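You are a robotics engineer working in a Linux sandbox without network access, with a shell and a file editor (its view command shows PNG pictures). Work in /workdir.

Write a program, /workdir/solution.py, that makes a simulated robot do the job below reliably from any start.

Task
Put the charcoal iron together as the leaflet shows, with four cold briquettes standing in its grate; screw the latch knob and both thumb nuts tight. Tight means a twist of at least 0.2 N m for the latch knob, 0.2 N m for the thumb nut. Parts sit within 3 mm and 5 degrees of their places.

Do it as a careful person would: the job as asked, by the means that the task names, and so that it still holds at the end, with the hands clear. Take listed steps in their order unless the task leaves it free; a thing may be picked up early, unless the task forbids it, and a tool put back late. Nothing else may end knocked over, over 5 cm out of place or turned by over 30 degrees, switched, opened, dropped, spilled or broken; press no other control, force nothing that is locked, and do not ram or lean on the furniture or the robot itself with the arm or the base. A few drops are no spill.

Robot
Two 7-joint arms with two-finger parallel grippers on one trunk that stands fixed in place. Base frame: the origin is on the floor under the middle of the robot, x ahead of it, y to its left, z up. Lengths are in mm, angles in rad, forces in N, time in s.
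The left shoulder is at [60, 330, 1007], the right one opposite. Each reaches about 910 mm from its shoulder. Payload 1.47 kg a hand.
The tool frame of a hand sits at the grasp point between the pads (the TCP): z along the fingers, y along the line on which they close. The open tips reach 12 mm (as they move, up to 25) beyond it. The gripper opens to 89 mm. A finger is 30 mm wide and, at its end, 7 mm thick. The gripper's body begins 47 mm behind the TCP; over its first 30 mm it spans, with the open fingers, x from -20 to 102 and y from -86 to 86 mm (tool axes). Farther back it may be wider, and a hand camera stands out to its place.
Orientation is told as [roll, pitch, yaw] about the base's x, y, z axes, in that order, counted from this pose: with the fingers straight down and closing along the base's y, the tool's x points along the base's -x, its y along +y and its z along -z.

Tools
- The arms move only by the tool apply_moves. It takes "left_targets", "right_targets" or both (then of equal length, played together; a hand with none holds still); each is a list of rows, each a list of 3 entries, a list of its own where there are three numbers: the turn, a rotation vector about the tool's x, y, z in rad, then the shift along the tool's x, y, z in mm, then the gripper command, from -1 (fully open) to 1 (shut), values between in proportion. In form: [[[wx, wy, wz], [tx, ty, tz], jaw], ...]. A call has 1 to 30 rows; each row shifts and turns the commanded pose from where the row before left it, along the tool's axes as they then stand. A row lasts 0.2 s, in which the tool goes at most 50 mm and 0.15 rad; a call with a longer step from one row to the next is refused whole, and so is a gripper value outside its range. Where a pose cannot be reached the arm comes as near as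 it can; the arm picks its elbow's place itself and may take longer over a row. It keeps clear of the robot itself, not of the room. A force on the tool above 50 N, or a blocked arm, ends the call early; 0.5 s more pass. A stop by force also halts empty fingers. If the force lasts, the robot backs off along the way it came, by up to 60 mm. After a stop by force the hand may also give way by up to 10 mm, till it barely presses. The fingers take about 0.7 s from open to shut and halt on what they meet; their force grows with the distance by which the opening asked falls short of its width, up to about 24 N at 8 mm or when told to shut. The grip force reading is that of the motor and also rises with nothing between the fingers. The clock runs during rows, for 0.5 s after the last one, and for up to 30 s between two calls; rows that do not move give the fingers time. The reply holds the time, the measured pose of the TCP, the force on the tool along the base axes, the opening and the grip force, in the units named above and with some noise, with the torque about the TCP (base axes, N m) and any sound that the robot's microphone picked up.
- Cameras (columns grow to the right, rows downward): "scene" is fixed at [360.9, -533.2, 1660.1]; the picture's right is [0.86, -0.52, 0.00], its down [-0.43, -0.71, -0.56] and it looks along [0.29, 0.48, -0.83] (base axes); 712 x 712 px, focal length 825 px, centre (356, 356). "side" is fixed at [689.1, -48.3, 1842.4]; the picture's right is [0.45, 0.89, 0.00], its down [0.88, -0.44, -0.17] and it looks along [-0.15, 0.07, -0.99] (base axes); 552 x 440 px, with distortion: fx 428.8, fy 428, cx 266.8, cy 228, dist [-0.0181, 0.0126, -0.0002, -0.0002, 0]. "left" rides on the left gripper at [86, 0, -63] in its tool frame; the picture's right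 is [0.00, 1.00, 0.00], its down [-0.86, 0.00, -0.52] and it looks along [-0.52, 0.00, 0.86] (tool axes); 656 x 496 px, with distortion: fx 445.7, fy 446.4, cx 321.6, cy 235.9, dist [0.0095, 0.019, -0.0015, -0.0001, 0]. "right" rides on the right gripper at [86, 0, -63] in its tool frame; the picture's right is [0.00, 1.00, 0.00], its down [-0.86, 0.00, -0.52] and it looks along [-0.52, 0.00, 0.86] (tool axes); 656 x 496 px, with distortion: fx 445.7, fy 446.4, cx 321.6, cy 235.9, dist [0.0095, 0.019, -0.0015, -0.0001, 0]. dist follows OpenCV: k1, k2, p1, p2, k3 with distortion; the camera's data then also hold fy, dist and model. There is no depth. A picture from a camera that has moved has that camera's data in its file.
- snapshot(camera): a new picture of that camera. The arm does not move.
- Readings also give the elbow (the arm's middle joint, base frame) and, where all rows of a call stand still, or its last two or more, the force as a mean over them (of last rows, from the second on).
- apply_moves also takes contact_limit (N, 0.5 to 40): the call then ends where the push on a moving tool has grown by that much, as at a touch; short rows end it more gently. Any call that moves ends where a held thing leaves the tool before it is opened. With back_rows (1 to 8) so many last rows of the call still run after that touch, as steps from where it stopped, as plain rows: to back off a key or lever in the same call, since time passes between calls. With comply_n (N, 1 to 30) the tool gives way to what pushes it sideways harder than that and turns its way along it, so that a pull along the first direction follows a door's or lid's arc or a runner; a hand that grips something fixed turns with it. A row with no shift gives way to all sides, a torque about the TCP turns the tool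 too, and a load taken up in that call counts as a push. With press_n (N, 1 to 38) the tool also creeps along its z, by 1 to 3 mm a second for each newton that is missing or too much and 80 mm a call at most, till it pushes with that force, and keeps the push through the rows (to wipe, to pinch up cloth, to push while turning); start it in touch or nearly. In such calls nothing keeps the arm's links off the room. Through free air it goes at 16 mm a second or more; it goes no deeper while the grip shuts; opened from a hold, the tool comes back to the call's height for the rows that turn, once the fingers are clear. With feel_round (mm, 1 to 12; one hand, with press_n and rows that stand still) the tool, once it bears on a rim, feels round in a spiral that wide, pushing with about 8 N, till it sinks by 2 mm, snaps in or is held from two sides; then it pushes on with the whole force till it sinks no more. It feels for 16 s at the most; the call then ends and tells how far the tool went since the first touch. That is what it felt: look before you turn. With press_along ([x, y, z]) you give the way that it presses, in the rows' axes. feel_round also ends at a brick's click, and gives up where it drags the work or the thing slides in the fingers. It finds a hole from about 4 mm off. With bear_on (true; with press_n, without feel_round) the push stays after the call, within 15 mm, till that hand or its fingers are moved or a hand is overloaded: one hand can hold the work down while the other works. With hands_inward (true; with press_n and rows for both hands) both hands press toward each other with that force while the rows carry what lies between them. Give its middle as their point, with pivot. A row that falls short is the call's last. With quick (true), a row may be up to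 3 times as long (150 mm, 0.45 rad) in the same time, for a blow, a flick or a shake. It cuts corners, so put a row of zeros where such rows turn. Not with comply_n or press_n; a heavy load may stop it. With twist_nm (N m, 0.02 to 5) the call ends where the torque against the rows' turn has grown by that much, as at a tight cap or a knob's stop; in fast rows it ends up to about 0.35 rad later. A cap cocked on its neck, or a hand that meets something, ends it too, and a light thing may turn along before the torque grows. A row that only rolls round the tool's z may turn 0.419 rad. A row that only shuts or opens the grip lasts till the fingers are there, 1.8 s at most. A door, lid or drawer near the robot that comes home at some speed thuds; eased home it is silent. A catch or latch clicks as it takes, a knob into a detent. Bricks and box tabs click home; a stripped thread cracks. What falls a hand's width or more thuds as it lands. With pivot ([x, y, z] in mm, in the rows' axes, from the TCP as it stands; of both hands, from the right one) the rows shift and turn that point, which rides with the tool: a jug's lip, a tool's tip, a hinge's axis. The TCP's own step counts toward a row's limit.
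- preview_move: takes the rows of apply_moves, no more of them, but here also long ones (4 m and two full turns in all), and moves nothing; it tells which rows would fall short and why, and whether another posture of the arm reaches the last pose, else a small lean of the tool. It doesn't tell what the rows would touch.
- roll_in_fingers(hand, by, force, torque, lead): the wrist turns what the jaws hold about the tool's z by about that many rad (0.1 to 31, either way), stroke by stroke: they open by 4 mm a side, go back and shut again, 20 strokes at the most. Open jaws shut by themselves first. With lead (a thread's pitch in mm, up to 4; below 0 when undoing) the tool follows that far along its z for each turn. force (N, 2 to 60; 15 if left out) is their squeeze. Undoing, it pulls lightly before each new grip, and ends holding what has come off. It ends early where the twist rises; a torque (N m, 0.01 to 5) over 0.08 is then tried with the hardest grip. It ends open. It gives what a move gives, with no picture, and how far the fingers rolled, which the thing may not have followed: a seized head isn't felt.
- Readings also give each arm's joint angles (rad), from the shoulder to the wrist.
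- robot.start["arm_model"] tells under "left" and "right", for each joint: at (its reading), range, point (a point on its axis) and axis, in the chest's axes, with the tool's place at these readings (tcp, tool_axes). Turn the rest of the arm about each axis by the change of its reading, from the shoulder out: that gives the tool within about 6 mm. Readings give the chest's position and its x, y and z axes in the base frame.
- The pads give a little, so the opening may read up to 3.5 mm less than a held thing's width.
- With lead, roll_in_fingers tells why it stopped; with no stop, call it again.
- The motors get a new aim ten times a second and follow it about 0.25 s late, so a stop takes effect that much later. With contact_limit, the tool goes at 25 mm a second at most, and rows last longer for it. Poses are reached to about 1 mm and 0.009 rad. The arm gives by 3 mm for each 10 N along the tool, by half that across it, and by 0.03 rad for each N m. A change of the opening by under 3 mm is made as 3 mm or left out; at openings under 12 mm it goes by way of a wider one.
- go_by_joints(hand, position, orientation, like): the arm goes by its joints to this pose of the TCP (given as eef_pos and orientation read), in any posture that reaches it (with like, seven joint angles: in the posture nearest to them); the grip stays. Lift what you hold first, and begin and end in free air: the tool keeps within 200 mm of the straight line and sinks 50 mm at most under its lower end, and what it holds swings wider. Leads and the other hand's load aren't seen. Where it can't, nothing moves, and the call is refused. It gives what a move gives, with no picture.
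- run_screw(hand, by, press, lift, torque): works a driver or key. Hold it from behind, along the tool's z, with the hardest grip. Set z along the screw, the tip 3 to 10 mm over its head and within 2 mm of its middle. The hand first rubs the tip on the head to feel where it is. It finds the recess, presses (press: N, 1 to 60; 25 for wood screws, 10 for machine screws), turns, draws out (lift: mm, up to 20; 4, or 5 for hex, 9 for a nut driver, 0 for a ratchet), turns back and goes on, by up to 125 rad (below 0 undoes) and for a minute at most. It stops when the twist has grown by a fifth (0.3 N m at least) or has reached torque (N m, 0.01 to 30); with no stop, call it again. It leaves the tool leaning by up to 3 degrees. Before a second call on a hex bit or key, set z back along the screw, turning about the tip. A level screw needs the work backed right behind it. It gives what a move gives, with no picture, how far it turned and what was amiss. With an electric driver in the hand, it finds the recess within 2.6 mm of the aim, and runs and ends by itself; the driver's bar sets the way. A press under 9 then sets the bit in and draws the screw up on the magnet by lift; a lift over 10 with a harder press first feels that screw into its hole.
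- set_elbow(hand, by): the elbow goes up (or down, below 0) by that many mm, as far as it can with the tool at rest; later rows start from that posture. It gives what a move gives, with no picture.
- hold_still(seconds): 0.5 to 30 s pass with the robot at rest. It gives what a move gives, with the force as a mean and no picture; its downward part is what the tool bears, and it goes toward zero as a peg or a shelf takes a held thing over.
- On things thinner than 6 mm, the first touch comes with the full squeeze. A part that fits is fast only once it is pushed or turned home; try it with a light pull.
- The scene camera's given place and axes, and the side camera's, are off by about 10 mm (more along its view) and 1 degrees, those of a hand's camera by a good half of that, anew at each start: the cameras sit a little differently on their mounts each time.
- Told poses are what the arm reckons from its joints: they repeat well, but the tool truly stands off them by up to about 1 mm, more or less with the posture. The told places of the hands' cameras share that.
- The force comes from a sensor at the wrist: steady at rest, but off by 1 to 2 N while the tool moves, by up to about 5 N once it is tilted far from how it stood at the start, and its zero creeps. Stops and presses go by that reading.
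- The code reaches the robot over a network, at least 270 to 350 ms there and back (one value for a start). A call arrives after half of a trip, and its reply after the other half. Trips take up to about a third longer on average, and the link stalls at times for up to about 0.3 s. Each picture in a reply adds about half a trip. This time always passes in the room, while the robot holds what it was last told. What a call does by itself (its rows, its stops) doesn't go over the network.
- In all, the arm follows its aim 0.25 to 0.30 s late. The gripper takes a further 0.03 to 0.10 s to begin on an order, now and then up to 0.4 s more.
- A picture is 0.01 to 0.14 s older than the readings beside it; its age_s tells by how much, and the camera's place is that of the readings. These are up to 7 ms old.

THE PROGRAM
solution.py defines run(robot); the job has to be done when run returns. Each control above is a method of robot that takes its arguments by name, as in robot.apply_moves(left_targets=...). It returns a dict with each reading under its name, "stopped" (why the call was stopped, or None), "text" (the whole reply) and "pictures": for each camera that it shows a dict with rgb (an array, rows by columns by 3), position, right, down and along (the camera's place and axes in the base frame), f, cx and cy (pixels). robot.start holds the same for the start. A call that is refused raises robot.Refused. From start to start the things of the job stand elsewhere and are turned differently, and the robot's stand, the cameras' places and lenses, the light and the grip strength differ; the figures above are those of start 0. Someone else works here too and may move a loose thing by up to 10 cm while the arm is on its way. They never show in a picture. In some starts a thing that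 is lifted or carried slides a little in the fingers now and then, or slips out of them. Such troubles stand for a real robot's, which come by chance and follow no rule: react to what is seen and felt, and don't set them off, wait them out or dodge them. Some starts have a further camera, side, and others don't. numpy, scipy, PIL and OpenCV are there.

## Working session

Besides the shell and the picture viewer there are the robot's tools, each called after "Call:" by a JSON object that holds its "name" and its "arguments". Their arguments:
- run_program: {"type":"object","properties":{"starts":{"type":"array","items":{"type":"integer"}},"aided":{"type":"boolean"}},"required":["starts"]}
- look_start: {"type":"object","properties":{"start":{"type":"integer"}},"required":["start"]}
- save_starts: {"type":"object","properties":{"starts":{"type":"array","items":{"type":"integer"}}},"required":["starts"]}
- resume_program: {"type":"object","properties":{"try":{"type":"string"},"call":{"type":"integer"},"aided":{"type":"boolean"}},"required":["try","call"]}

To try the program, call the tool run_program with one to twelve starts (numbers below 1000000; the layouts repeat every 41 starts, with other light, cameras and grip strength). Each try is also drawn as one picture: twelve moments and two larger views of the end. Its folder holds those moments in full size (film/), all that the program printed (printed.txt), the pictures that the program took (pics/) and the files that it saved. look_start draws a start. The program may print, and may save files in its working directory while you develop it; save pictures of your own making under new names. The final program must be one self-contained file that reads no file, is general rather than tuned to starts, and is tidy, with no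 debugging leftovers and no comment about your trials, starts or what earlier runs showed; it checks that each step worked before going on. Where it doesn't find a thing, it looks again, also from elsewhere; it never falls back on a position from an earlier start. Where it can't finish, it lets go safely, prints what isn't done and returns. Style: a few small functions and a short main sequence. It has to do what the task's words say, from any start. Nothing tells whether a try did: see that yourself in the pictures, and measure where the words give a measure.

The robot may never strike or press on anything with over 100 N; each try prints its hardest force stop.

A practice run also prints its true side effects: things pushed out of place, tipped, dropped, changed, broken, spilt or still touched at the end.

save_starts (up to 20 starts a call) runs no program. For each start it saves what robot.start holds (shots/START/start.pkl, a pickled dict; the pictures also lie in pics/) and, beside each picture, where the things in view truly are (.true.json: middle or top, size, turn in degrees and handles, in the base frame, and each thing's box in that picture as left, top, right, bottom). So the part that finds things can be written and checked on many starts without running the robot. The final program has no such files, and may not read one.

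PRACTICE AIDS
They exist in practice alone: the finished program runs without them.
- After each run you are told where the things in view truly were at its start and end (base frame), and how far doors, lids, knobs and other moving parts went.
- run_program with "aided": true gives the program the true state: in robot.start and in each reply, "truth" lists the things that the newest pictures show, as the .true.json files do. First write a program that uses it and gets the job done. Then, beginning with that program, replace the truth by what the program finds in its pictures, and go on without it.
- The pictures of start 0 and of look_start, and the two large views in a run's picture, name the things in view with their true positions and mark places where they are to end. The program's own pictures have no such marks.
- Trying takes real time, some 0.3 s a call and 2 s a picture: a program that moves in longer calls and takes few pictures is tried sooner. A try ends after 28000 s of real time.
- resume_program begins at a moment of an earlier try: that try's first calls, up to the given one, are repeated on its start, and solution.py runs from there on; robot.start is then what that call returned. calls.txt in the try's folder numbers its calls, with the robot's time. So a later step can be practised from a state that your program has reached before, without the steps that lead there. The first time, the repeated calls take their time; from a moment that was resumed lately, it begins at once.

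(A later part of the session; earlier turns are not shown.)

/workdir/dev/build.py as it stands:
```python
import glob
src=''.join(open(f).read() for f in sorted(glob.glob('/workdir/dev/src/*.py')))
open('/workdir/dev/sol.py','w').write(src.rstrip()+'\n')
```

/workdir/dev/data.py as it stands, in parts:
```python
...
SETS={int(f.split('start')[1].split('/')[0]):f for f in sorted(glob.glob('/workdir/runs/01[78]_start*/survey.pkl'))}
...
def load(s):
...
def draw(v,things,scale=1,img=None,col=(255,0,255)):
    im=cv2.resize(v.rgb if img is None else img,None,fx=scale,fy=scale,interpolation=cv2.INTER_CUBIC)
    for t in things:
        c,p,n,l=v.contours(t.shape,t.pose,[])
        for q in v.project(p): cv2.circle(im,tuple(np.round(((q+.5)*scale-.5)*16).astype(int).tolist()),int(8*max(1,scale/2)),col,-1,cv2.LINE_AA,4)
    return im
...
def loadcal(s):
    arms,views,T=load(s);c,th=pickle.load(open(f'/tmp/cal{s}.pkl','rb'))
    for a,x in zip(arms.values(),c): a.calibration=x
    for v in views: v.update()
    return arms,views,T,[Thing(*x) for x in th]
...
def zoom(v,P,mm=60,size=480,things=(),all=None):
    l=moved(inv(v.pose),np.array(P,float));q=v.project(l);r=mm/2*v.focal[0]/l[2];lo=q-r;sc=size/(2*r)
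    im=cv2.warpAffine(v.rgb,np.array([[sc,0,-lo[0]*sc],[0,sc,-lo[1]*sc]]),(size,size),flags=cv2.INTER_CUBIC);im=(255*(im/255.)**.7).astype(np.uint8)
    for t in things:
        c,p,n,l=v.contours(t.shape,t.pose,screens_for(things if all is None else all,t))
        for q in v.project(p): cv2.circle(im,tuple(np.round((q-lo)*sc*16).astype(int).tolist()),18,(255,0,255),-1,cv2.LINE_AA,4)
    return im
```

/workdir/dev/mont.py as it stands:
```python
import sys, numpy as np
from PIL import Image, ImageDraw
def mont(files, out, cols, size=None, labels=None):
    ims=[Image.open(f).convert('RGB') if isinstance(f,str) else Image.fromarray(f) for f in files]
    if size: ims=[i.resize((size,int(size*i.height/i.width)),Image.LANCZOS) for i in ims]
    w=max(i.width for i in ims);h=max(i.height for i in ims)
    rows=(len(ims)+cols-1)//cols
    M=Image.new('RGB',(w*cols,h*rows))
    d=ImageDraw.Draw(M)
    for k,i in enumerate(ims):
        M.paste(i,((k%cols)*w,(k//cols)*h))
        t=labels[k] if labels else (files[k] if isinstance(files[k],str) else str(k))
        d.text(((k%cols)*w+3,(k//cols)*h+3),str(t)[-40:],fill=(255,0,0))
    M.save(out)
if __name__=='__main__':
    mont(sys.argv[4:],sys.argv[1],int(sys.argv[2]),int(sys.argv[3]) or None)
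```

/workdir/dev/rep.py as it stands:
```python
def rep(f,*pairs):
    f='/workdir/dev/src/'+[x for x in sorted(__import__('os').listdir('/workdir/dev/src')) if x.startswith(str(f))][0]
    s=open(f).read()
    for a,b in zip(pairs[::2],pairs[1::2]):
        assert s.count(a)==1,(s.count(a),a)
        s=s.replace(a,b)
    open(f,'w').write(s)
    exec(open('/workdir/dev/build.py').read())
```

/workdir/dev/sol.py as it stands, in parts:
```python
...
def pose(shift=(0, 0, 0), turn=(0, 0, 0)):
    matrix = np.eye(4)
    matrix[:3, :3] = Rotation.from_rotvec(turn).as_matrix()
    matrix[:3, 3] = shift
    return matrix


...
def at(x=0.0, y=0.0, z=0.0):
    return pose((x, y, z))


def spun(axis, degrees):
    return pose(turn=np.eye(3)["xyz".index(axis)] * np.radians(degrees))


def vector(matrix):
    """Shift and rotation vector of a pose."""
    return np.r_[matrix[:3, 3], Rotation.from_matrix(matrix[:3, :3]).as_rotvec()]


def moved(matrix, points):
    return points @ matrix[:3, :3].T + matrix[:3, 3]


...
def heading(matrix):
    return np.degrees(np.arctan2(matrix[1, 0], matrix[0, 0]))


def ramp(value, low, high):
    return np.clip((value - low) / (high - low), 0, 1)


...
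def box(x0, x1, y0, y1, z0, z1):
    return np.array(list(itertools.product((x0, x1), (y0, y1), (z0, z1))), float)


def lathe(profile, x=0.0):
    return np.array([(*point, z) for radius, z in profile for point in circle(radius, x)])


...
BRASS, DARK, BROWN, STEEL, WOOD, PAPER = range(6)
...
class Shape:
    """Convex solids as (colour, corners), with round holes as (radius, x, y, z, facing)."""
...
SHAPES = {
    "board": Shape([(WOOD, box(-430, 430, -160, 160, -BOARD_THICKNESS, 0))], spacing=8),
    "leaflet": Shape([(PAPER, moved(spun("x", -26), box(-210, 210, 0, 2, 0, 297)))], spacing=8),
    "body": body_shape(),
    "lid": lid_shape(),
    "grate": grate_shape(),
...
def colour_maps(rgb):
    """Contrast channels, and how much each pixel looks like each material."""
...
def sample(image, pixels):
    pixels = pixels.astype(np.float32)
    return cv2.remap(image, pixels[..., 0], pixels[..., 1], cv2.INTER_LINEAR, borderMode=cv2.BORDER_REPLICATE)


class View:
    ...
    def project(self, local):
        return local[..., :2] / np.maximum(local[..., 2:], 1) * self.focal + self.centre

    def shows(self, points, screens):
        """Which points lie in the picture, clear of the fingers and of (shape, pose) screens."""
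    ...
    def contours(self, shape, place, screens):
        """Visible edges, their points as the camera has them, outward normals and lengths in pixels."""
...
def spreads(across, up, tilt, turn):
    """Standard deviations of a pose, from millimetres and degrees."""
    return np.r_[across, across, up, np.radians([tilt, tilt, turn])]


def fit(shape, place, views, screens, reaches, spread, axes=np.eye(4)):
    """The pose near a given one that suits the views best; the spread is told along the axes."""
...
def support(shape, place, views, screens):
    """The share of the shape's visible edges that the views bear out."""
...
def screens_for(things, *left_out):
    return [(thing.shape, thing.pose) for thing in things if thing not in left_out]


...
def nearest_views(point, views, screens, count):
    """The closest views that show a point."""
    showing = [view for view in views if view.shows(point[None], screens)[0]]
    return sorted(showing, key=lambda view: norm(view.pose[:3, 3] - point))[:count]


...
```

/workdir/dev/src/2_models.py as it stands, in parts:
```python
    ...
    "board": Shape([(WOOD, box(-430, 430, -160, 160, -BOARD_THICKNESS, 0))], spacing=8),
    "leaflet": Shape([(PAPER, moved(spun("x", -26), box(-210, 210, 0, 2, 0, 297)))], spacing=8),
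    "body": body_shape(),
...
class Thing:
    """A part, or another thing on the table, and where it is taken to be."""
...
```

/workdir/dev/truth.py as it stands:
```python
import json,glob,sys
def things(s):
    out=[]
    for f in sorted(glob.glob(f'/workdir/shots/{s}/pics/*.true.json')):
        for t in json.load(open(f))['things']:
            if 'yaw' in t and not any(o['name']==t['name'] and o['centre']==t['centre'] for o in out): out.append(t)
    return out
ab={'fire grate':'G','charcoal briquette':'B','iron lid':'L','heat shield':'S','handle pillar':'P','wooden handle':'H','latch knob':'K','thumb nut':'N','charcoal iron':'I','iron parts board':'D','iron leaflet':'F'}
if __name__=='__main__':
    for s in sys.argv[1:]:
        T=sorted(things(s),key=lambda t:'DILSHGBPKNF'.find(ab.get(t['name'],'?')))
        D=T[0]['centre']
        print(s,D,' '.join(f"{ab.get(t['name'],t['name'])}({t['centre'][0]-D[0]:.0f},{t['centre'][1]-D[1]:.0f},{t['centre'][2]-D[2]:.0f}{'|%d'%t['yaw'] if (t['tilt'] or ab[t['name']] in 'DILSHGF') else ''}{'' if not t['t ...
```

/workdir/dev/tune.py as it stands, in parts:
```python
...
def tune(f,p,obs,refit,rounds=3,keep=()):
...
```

```bash
cd /workdir/dev && python3 - <<'E'
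from rep import rep
rep(2,'''[(7.5, 0), (7.5, 4)]), (BRASS, [(13.7, 4), (13.7, 14)])], 4.2, 0, 14)''','''[(7, 0), (7, 4.5)]), (BRASS, [(13.5, 4.5), (13.5, 14)])], 3.8, 0, 14)''',
'''[(12, 0), (13.4, 0.6), (14, 2), (14, 38), (13.4, 39.4), (12, 40)])], 3.7''','''[(12, 0), (13.3, 0.6), (13.9, 2), (13.9, 38), (13.3, 39.4), (12, 40)])], 3.5''',
'''[(8.9, 0), (8.9, 12), (4.5, 18)]''','''[(8.6, 0), (8.6, 11.7), (4.7, 18)]''','''[(4.5, 18), (14, 21.5), (14, 33), (5.5, 37)]''','''[(4.7, 18), (13.8, 21), (13.8, 33), (4.7, 37)]''','4.4, 0, 45','4.1, 0, 45')
E
for s in $(seq 0 30); do python3 truth.py $s | grep -o 'F([^)]*)' | tr '\n' ' '; done; echo; python3 - <<'E'
from data import *
from mont import mont
import truth
print([t for t in truth.things(1) if 'leaflet' in t['name']])
ims=[]
for s in (1,7,21,26):
    arms,views,T,th=loadcal(s)
    for v in (views[12],):
        ims+=[v.rgb,np.dstack([(255*v.materials[PAPER]).astype(np.uint8)]*3)]
mont(ims,'/tmp/m.png',4,480)
E
```

```text
F(329,14,121|-96) F(317,10,121|-87) F(340,0,121|-90) F(297,1,121|-96) 
[]
```

View /tmp/m.png

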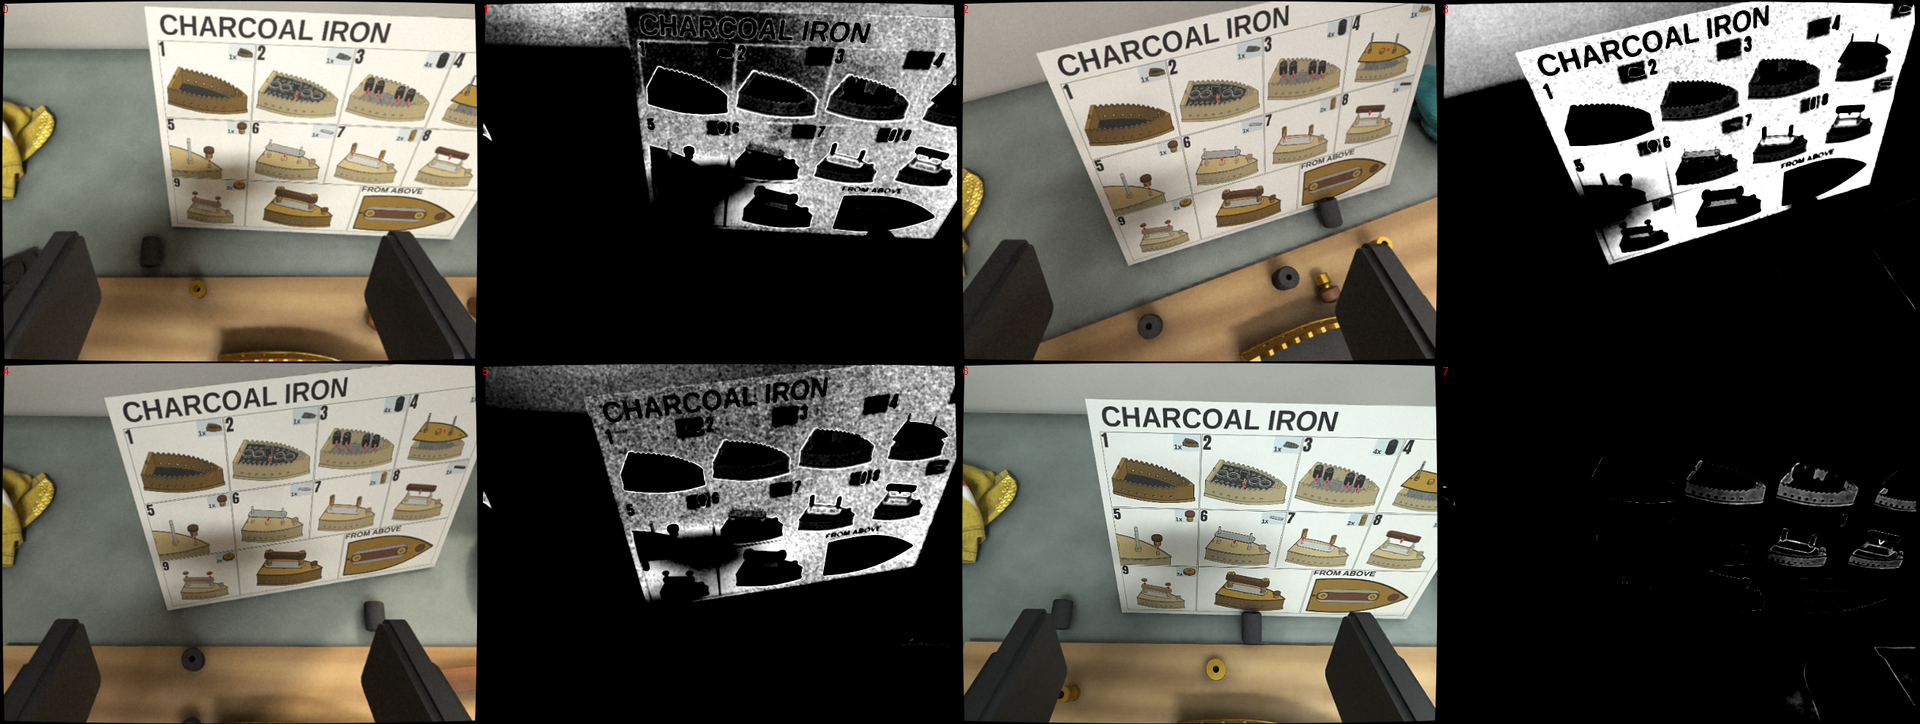

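```bash
cd /workdir/dev && python3 - <<'E'
from data import *
for s in SETS:
    arms,views,T,th=loadcal(s);D={t.kind:t for t in th};out=''
    for n,a in arms.items():
        r={}
        for k,pts in (('board',np.c_[np.random.uniform(-400,400,300),np.random.uniform(-150,150,300),np.zeros(300)]),('handle',np.c_[np.linspace(-50,50,20),np.zeros(20),np.full(20,22)]),('shield',np.c_[np.linspace(-50,50,20),np.zeros(20),np.full(20,3)]),('grate',np.c_[np.linspace(-80,30,20),np.full(20,24),np.full(20,8)])):
            P=moved(D[k].pose,pts);C=[]
            for v in views:
                if v.arm is a:
                    m=v.shows(P,screens_for(th,D[k]))
                    if m.any(): C.append(sample(v.contrast,v.project(moved(inv(v.pose),P[m]))[None])[0])
            if C: c=np.median(np.concatenate(C),0);out+=f' {k[0]}({c[1]/1.5:.2f},{c[2]/.7:.2f})'
        out+=' |'
    print(s,out)
print([t for t in T if t['kind']=='leaflet'],th[0].pose[:3,3])
E
```

```text
4  b(0.20,0.32) h(0.17,0.11) s(-0.01,0.00) g(0.06,0.06) | b(0.24,0.33) h(0.32,0.22) s(0.04,0.02) |
5  b(0.19,0.30) h(0.16,0.13) s(0.00,0.01) g(0.07,0.06) | b(0.16,0.29) h(0.19,0.14) s(-0.03,-0.01) |
1  b(0.19,0.33) g(0.06,0.09) | b(0.17,0.31) h(0.26,0.22) s(-0.02,0.00) |
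13  b(0.19,0.32) g(0.05,0.07) | b(0.22,0.33) h(0.30,0.23) s(0.02,0.05) |
17  b(0.21,0.33) g(0.08,0.08) | b(0.21,0.31) h(0.28,0.19) s(0.02,0.02) |
19  b(0.15,0.30) s(-0.00,0.04) g(0.01,0.05) | b(0.22,0.35) h(0.36,0.31) s(0.02,0.04) |
2  b(0.17,0.27) h(0.28,0.23) g(0.04,0.02) | b(0.18,0.27) h(0.26,0.17) s(0.01,-0.00) |
21  b(0.19,0.33) h(0.30,0.27) s(0.00,0.02) g(0.06,0.07) | b(0.21,0.34) h(0.34,0.28) s(0.00,0.01) |
26  b(0.13,0.29) s(0.00,-0.00) g(-0.01,0.03) | b(0.18,0.29) h(0.22,0.16) s(-0.00,-0.00) |
30  b(0.12,0.23) h(0.18,0.18) g(-0.01,-0.02) | b(0.22,0.31) h(0.29,0.21) s(0.03,0.02) |
7  b(0.19,0.29) g(0.06,0.05) | b(0.19,0.31) h(0.24,0.18) s(0.00,-0.00) |
9  b(0.23,0.33) s(0.06,0.05) g(0.09,0.07) | b(0.26,0.35) h(0.35,0.27) s(0.07,0.05) |
[{'name': 'iron leaflet', 'centre': [789.0, 64.0, 873.0], 'size': [420.0, 193.0, 265.0], 'yaw': -96.0, 'tilt': 0, 'foot_top_z': [740.0, 1005.0], 'kind': 'leaflet'}] [460.27  49.98 751.68]
```

```bash
cd /workdir/dev && python3 - <<'E'
from rep import rep
rep(3,'''def colour_maps(rgb):
    """Contrast channels, and how much each pixel looks like each material."""
    smooth = cv2.GaussianBlur(rgb.astype(np.float32), (0, 0), 0.9)
    red, green, blue = np.log(smooth + 14).transpose(2, 0, 1)
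    redness, yellowness = red - green, green - blue
''','''def colour_maps(rgb, cast):
    """Contrast channels, how much each pixel looks like each material, and the cast left on the wood."""
    smooth = cv2.GaussianBlur(rgb.astype(np.float32), (0, 0), 0.9)
    red, green, blue = np.log(smooth + 14).transpose(2, 0, 1)
    redness, yellowness = red - green - cast[0], green - blue - cast[1]
''','''    paper = ramp(dimness, 0.35, 0.1) * ramp(yellowness, 0.27, 0.2) * ramp(redness, 0.0, 0.03)
''','''    paper = ramp(dimness, 0.3, 0.1) * ramp(yellowness, 0.25, 0.18)
''','''    return contrast.astype(np.float32), np.stack([brass, dark, brown, steel, wood, paper]).astype(np.float32)
''','''    cast = [np.median(np.r_[hue[wood > 0.5] - usual, 0]) for hue, usual in zip((redness, yellowness), WOOD_HUE)]
    return contrast.astype(np.float32), np.stack([brass, dark, brown, steel, wood, paper]).astype(np.float32), cast
''','''        self.contrast, self.materials = colour_maps(rgb)
''','''        arm.cast = arm.cast or colour_maps(rgb, (0, 0))[2]
        self.contrast, self.materials, _ = colour_maps(rgb, arm.cast)
''','''VIEW_SPREAD =''','''WOOD_HUE = 0.19, 0.31
VIEW_SPREAD =''')
rep(5,'self.calibration = np.zeros(12)','self.calibration, self.cast = np.zeros(12), None')
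E
python3 - <<'E'
from data import *
from mont import mont
ims=[]
for s in (1,7,21,26,30,9,13,2):
    arms,views,T,th=loadcal(s);B=th[0].pose;B=B if B[0,1]>0 else B@spun('z',180)
    sh=SHAPES['leaflet'];sc=screens_for(th[1:])
    G=[B@at(0,y,-12)@spun('z',a) for y in(190,215,240,265) for a in(-6,0,6)]
    vs=sorted(views,key=lambda v:-v.contours(sh,G[4],sc)[3].sum())[:4]
    R=[fit(sh,g,vs,sc,(24,16,10,6,4),spreads(20,.5,.5,5)) for g in G];q=[support(sh,r,vs,sc) for r in R];P=R[np.argmax(q)]
    t=[t for t in T if t['kind']=='leaflet']
    print(s,np.round([a.cast for a in arms.values()],2).ravel(),np.round(q,2),(inv(B)@P)[:3,3],heading(P).round(),t and (moved(inv(P),np.array(t[0]['centre'])),t[0]['yaw']))
    if len(ims)<8: ims+=[draw(views[12],[Thing('leaflet',P)]),np.dstack([(255*views[12].materials[PAPER]).astype(np.uint8)]*3)]
mont(ims,'/tmp/m.png',4,480)
E
```

```text
1 [-0.01  0.02 -0.02 -0.  ] [0.13 0.16 0.1  0.33 0.35 0.14 0.79 0.75 0.13 0.14 0.11 0.12] [  8.07 222.89  -3.1 ] -93.0 (array([  0.26,  86.36, 133.5 ]), -93.0)
7 [ 0.01  0.    0.   -0.  ] [0.13 0.27 0.12 0.3  0.2  0.18 0.1  0.28 0.12 0.1  0.08 0.13] [  7.49 209.23  -7.85] -92.0 (array([-34.85,  89.32, 132.76]), -92.0)
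21 [0.01 0.03 0.02 0.02] [0.08 0.08 0.08 0.12 0.14 0.22 0.11 0.15 0.44 0.08 0.13 0.4 ] [  1.73 247.72 -11.99] -80.0 (array([  0.28,  93.87, 134.01]), -80.0)
26 [-0.06 -0.   -0.02 -0.02] [0.18 0.31 0.24 0.5  0.78 0.23 0.11 0.46 0.1  0.12 0.13 0.12] [ -5.19 200.56  -3.55] -91.0 (array([  0.57,  86.29, 132.61]), -91.0)
30 [-0.07 -0.08  0.03  0.01] [0.08 0.09 0.12 0.16 0.22 0.19 0.11 0.44 0.45 0.17 0.17 0.15] [ -1.72 240.02  -9.74] -87.0 (array([  2.38,  91.39, 133.82]), -87.0)
9 [0.04 0.03 0.06 0.04] [0.1  0.05 0.08 0.25 0.19 0.09 0.48 0.22 0.11 0.09 0.11 0.12] [-11.29 231.08  -4.1 ] -96.0 (array([-12.38,  85.14, 133.84]), -96.0)
13 [-0.    0.01  0.03  0.02] [0.09 0.09 0.08 0.16 0.33 0.28 0.17 0.73 0.29 0.13 0.19 0.13] [ -6.44 227.54  -3.28] -89.0 (array([ -0.93,  87.79, 134.61]), -89.0)
2 [-0.02 -0.04 -0.01 -0.03] [0.11 0.05 0.09 0.26 0.13 0.11 0.35 0.18 0.13 0.15 0.13 0.13] [-11.03 234.09  -5.69] -98.0 (array([-11.29,  88.14, 136.  ]), -97.0)
```

View /tmp/m.png

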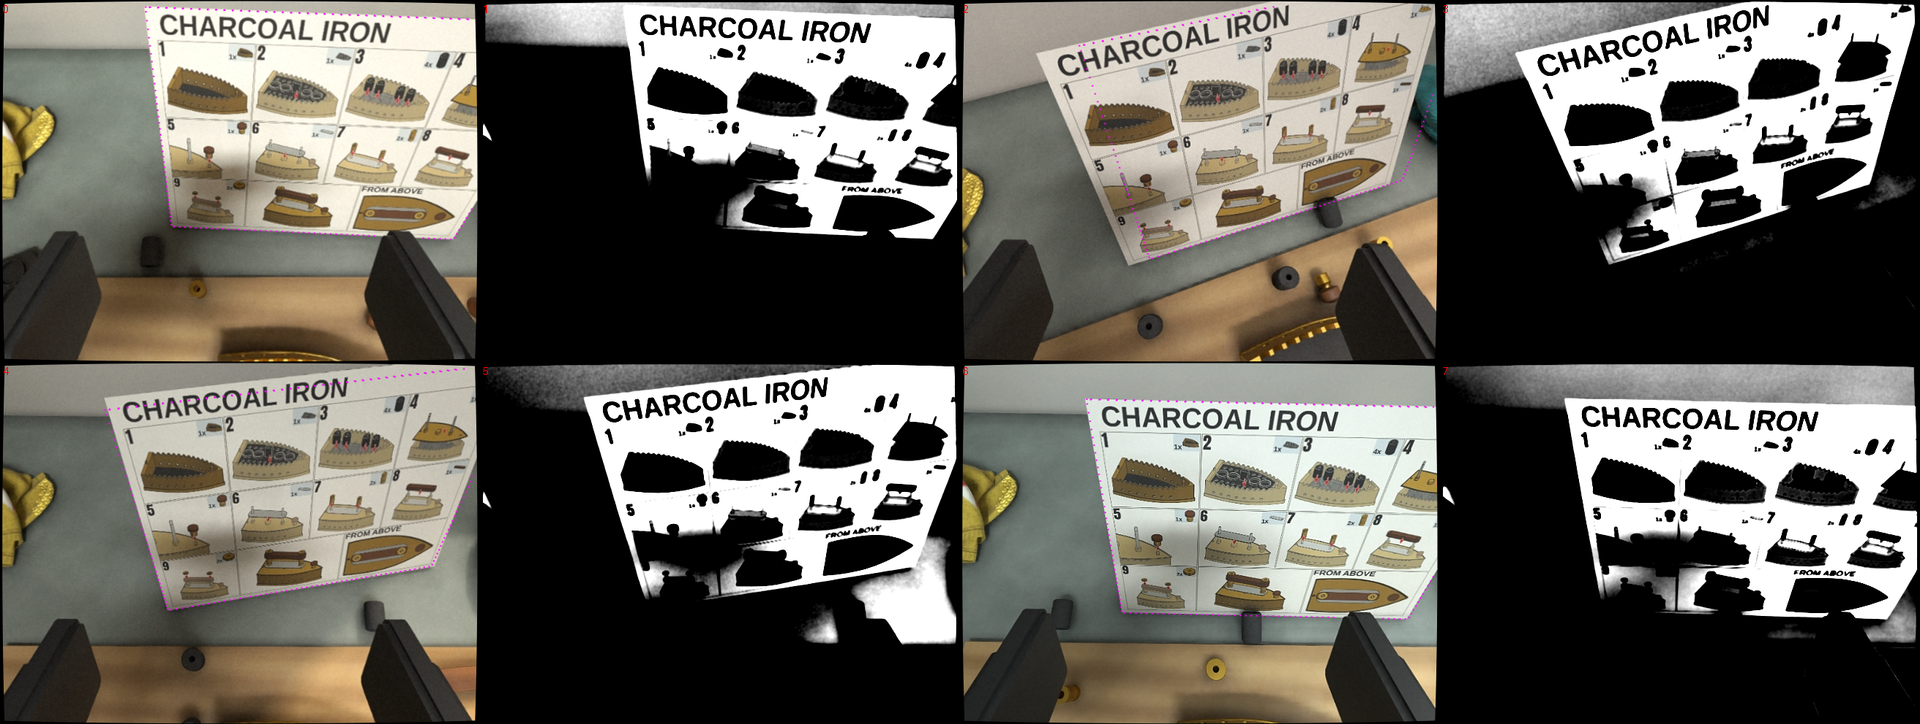

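```bash
cd /workdir/dev && python3 - <<'E'
from tune import *
f=lambda p:Shape([(PAPER,moved(at(z=p['z'])@spun('x',-p['a']),box(-p['w'],p['w'],0,p['t'],0,p['h'])))],spacing=8)
p=dict(z=7,a=28,w=210,t=1,h=295);obs=[]
for s in (1,26,13,21,30):
    arms,views,T,th=loadcal(s);B=th[0].pose;B=B if B[0,1]>0 else B@spun('z',180);sh=f(p);sc=screens_for(th[1:])
    t=[t for t in T if t['kind']=='leaflet'][0];P=at(*t['centre'][:2],B[2,3]-12)@spun('z',t['yaw'])@at(0,-88,0)
    vs=sorted(views,key=lambda v:-v.contours(sh,P,sc)[3].sum())[:6]
    P=fit(sh,P,vs,sc,(16,10,6,4),spreads(20,.01,.01,5));obs.append((P,vs,sc));print(support(sh,P,vs,sc),moved(inv(P),np.array(t['centre'])))
for k in range(3): tune(f,p,obs,lambda sh,P,vs,sc:fit(sh,P,vs,sc,(10,6,4,3),spreads(5,.01,.01,1)),2)
E
```

```text
0.3062519729200331 [  0.15  89.92 133.42]
0.26937458256206903 [  0.53  89.29 133.52]
0.3746975885314135 [ -1.03  90.6  134.5 ]
0.5691602486392368 [  0.78  97.06 133.57]
0.23877050002867306 [  0.87  90.77 133.09]
0.41 {'z': 8.1, 'a': 28.1, 'w': 210.1, 't': 0.8, 'h': 295.1}
0.507 {'z': 8.7, 'a': 28.2, 'w': 210.1, 't': -0.2, 'h': 295.1}
0.514 {'z': 9.0, 'a': 28.3, 'w': 210.1, 't': -0.5, 'h': 295.1}
0.53 {'z': 9.2, 'a': 28.4, 'w': 210.1, 't': -0.5, 'h': 295.1}
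0.523 {'z': 9.3, 'a': 28.4, 'w': 210.1, 't': -0.4, 'h': 295.1}
0.531 {'z': 9.4, 'a': 28.5, 'w': 210.1, 't': -0.4, 'h': 295.0}
```

```bash
cd /workdir/dev && python3 - <<'E'
from tune import *
f=lambda p:Shape([(PAPER,moved(at(z=p['z'])@spun('x',-p['a']),box(-p['w'],p['w'],0,1,0,p['h'])))],spacing=8)
p=dict(z=9,a=26.5,w=210,h=297);obs=[]
for s in (1,26,13,21,30):
    arms,views,T,th=loadcal(s);B=th[0].pose;B=B if B[0,1]>0 else B@spun('z',180);sh=f(p);sc=screens_for(th[1:])
    t=[t for t in T if t['kind']=='leaflet'][0];P=at(*t['centre'][:2],B[2,3]-12)@spun('z',t['yaw'])@at(0,-88,0)
    vs=sorted(views,key=lambda v:-v.contours(sh,P,sc)[3].sum())[:6]
    P=fit(sh,P,vs,sc,(16,10,6,4,4,3),spreads(20,10,5,5));obs.append((P,vs,sc));print(support(sh,P,vs,sc),moved(inv(P),np.array(t['centre'])),P[2,3]-B[2,3]+12,np.degrees(vector(spun('z',-heading(P))@P)[3:]))
E
```

```text
0.8507829681154426 [  0.25  88.37 140.51] 0.34533238838935176 [-4.53  0.03  0.  ]
0.8283638328443511 [  0.54  88.25 139.55] 0.8760844463992044 [-4.24  0.06  0.  ]
0.7958373658719518 [ -0.9   89.74 141.52] 0.311168909182129 [-4.42  0.19  0.01]
0.8153730670843833 [  0.89  88.09 140.27] 0.6538791416894583 [-4.51  0.2   0.01]
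0.7989523153429348 [  1.5   87.91 139.93] 0.5745761003968255 [-4.55  0.01  0.  ]
```

```bash
cd /workdir/dev && python3 - <<'E'
from rep import rep
rep(2,'''moved(spun("x", -26), box(-210, 210, 0, 2, 0, 297))''','''moved(at(z=9.5) @ spun("x", -31), box(-210, 210, 0, 1, 0, 297))''')
from data import *
from mont import mont
arms,views,T,th=loadcal(26);B=th[0].pose;B=B if B[0,1]>0 else B@spun('z',180);ims=[];L=[]
print(B)
for p in ((-65,-125,6),(-125,-125,6)):
    P=moved(B,np.array(p,float))
    for v in nearest_views(P,views,screens_for(th[1:]),3):
        ims.append(zoom(v,P,50,310,[Thing('nut',B)]*0));q=ims[-1]
        t=Thing('nut',B@at(*p[:2]));t.shape=Shape([(BROWN,lathe([(4,0),(4,12)]))]);ims[-1]=zoom(v,P,50,310,[t])
P=moved(B,np.array((290,45,5.)))
vs=sorted([v for v in views if v.shows(P[None],[])[0]],key=lambda v:(v.pose[2,3]-P[2])/norm(v.pose[:3,3]-P))
ims+=[zoom(v,P,200,310) for v in vs[:3]]
import glob
fs=sorted(glob.glob('/workdir/runs/016_start0/film/*'));print(fs[-3:])
d=pickle.load(open('/workdir/runs/015_start0/pics.pkl','rb'));print([(i,p.get('name'),p.get('label')) for i,p in enumerate(d)],d[0].keys())
mont(ims,'/tmp/m.png',6)
E
```

```text
[[ -0.     1.    -0.   560.18]
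 [ -1.    -0.    -0.     0.42]
 [ -0.     0.     1.   751.48]
 [  0.     0.     0.     1.  ]]
['/workdir/runs/016_start0/film/09_713s.png', '/workdir/runs/016_start0/film/10_713s.png', '/workdir/runs/016_start0/film/11_716s.png']
[(0, None, None), (1, None, None), (2, None, None), (3, None, None), (4, None, None)] dict_keys(['position', 'right', 'down', 'along', 'f', 'cx', 'cy', 'fy', 'dist', 'model', 'age_s', 'rgb', 'tag', 'cam', 'truth', 'read'])
```

View /tmp/m.png

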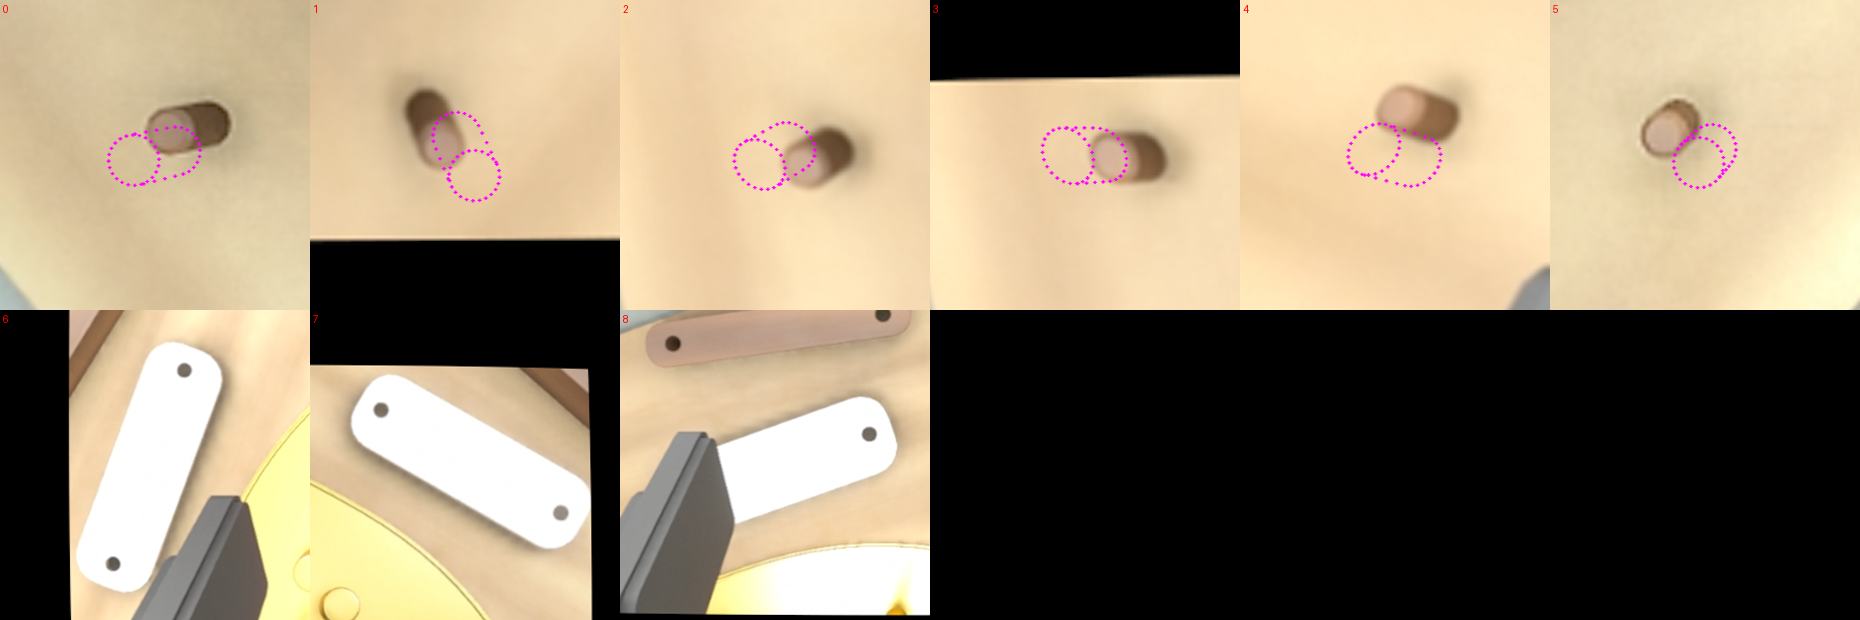

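```bash
cd /workdir/dev && python3 - <<'E'
from data import *
from mont import mont
sh=Shape([(BROWN,lathe([(3.8,0),(3.8,12)]))],spacing=2)
for s in (26,7,2,19):
  arms,views,T,th=loadcal(s);B=th[0].pose;B=B if B[0,1]>0 else B@spun('z',180)
  for p in ((-60,-120,0),(-120,-120,0)):
    P=B@at(*p);vs=nearest_views(P[:3,3],views,screens_for(th[1:]),5);P=fit(sh,P,vs,[],(10,8,5,3,3),spreads(5,.1,.1,.1));print(s,(inv(B)@P)[:3,3],support(sh,P,vs,[]).round(2))
d=pickle.load(open('/workdir/runs/015_start0/pics.pkl','rb'));print([p['tag'] for p in d])
mont([p['rgb'] for p in d[:3]]+['/workdir/runs/016_start0/film/11_716s.png'],'/tmp/m.png',2,656)
E
```

```text
26 [ -64.9  -118.05   -0.  ] 0.75
26 [-124.79 -118.14    0.  ] 0.72
7 [ -65.04 -118.11    0.  ] 0.77
7 [-124.88 -118.22    0.01] 0.75
2 [ -64.91 -118.16    0.  ] 0.62
2 [-124.62 -118.28    0.01] 0.64
19 [ -64.95 -118.15    0.  ] 0.61
19 [-124.72 -118.19    0.  ] 0.58
['shield pre', 'shield held', 'shield over', 'shield in', 'shield after']
```

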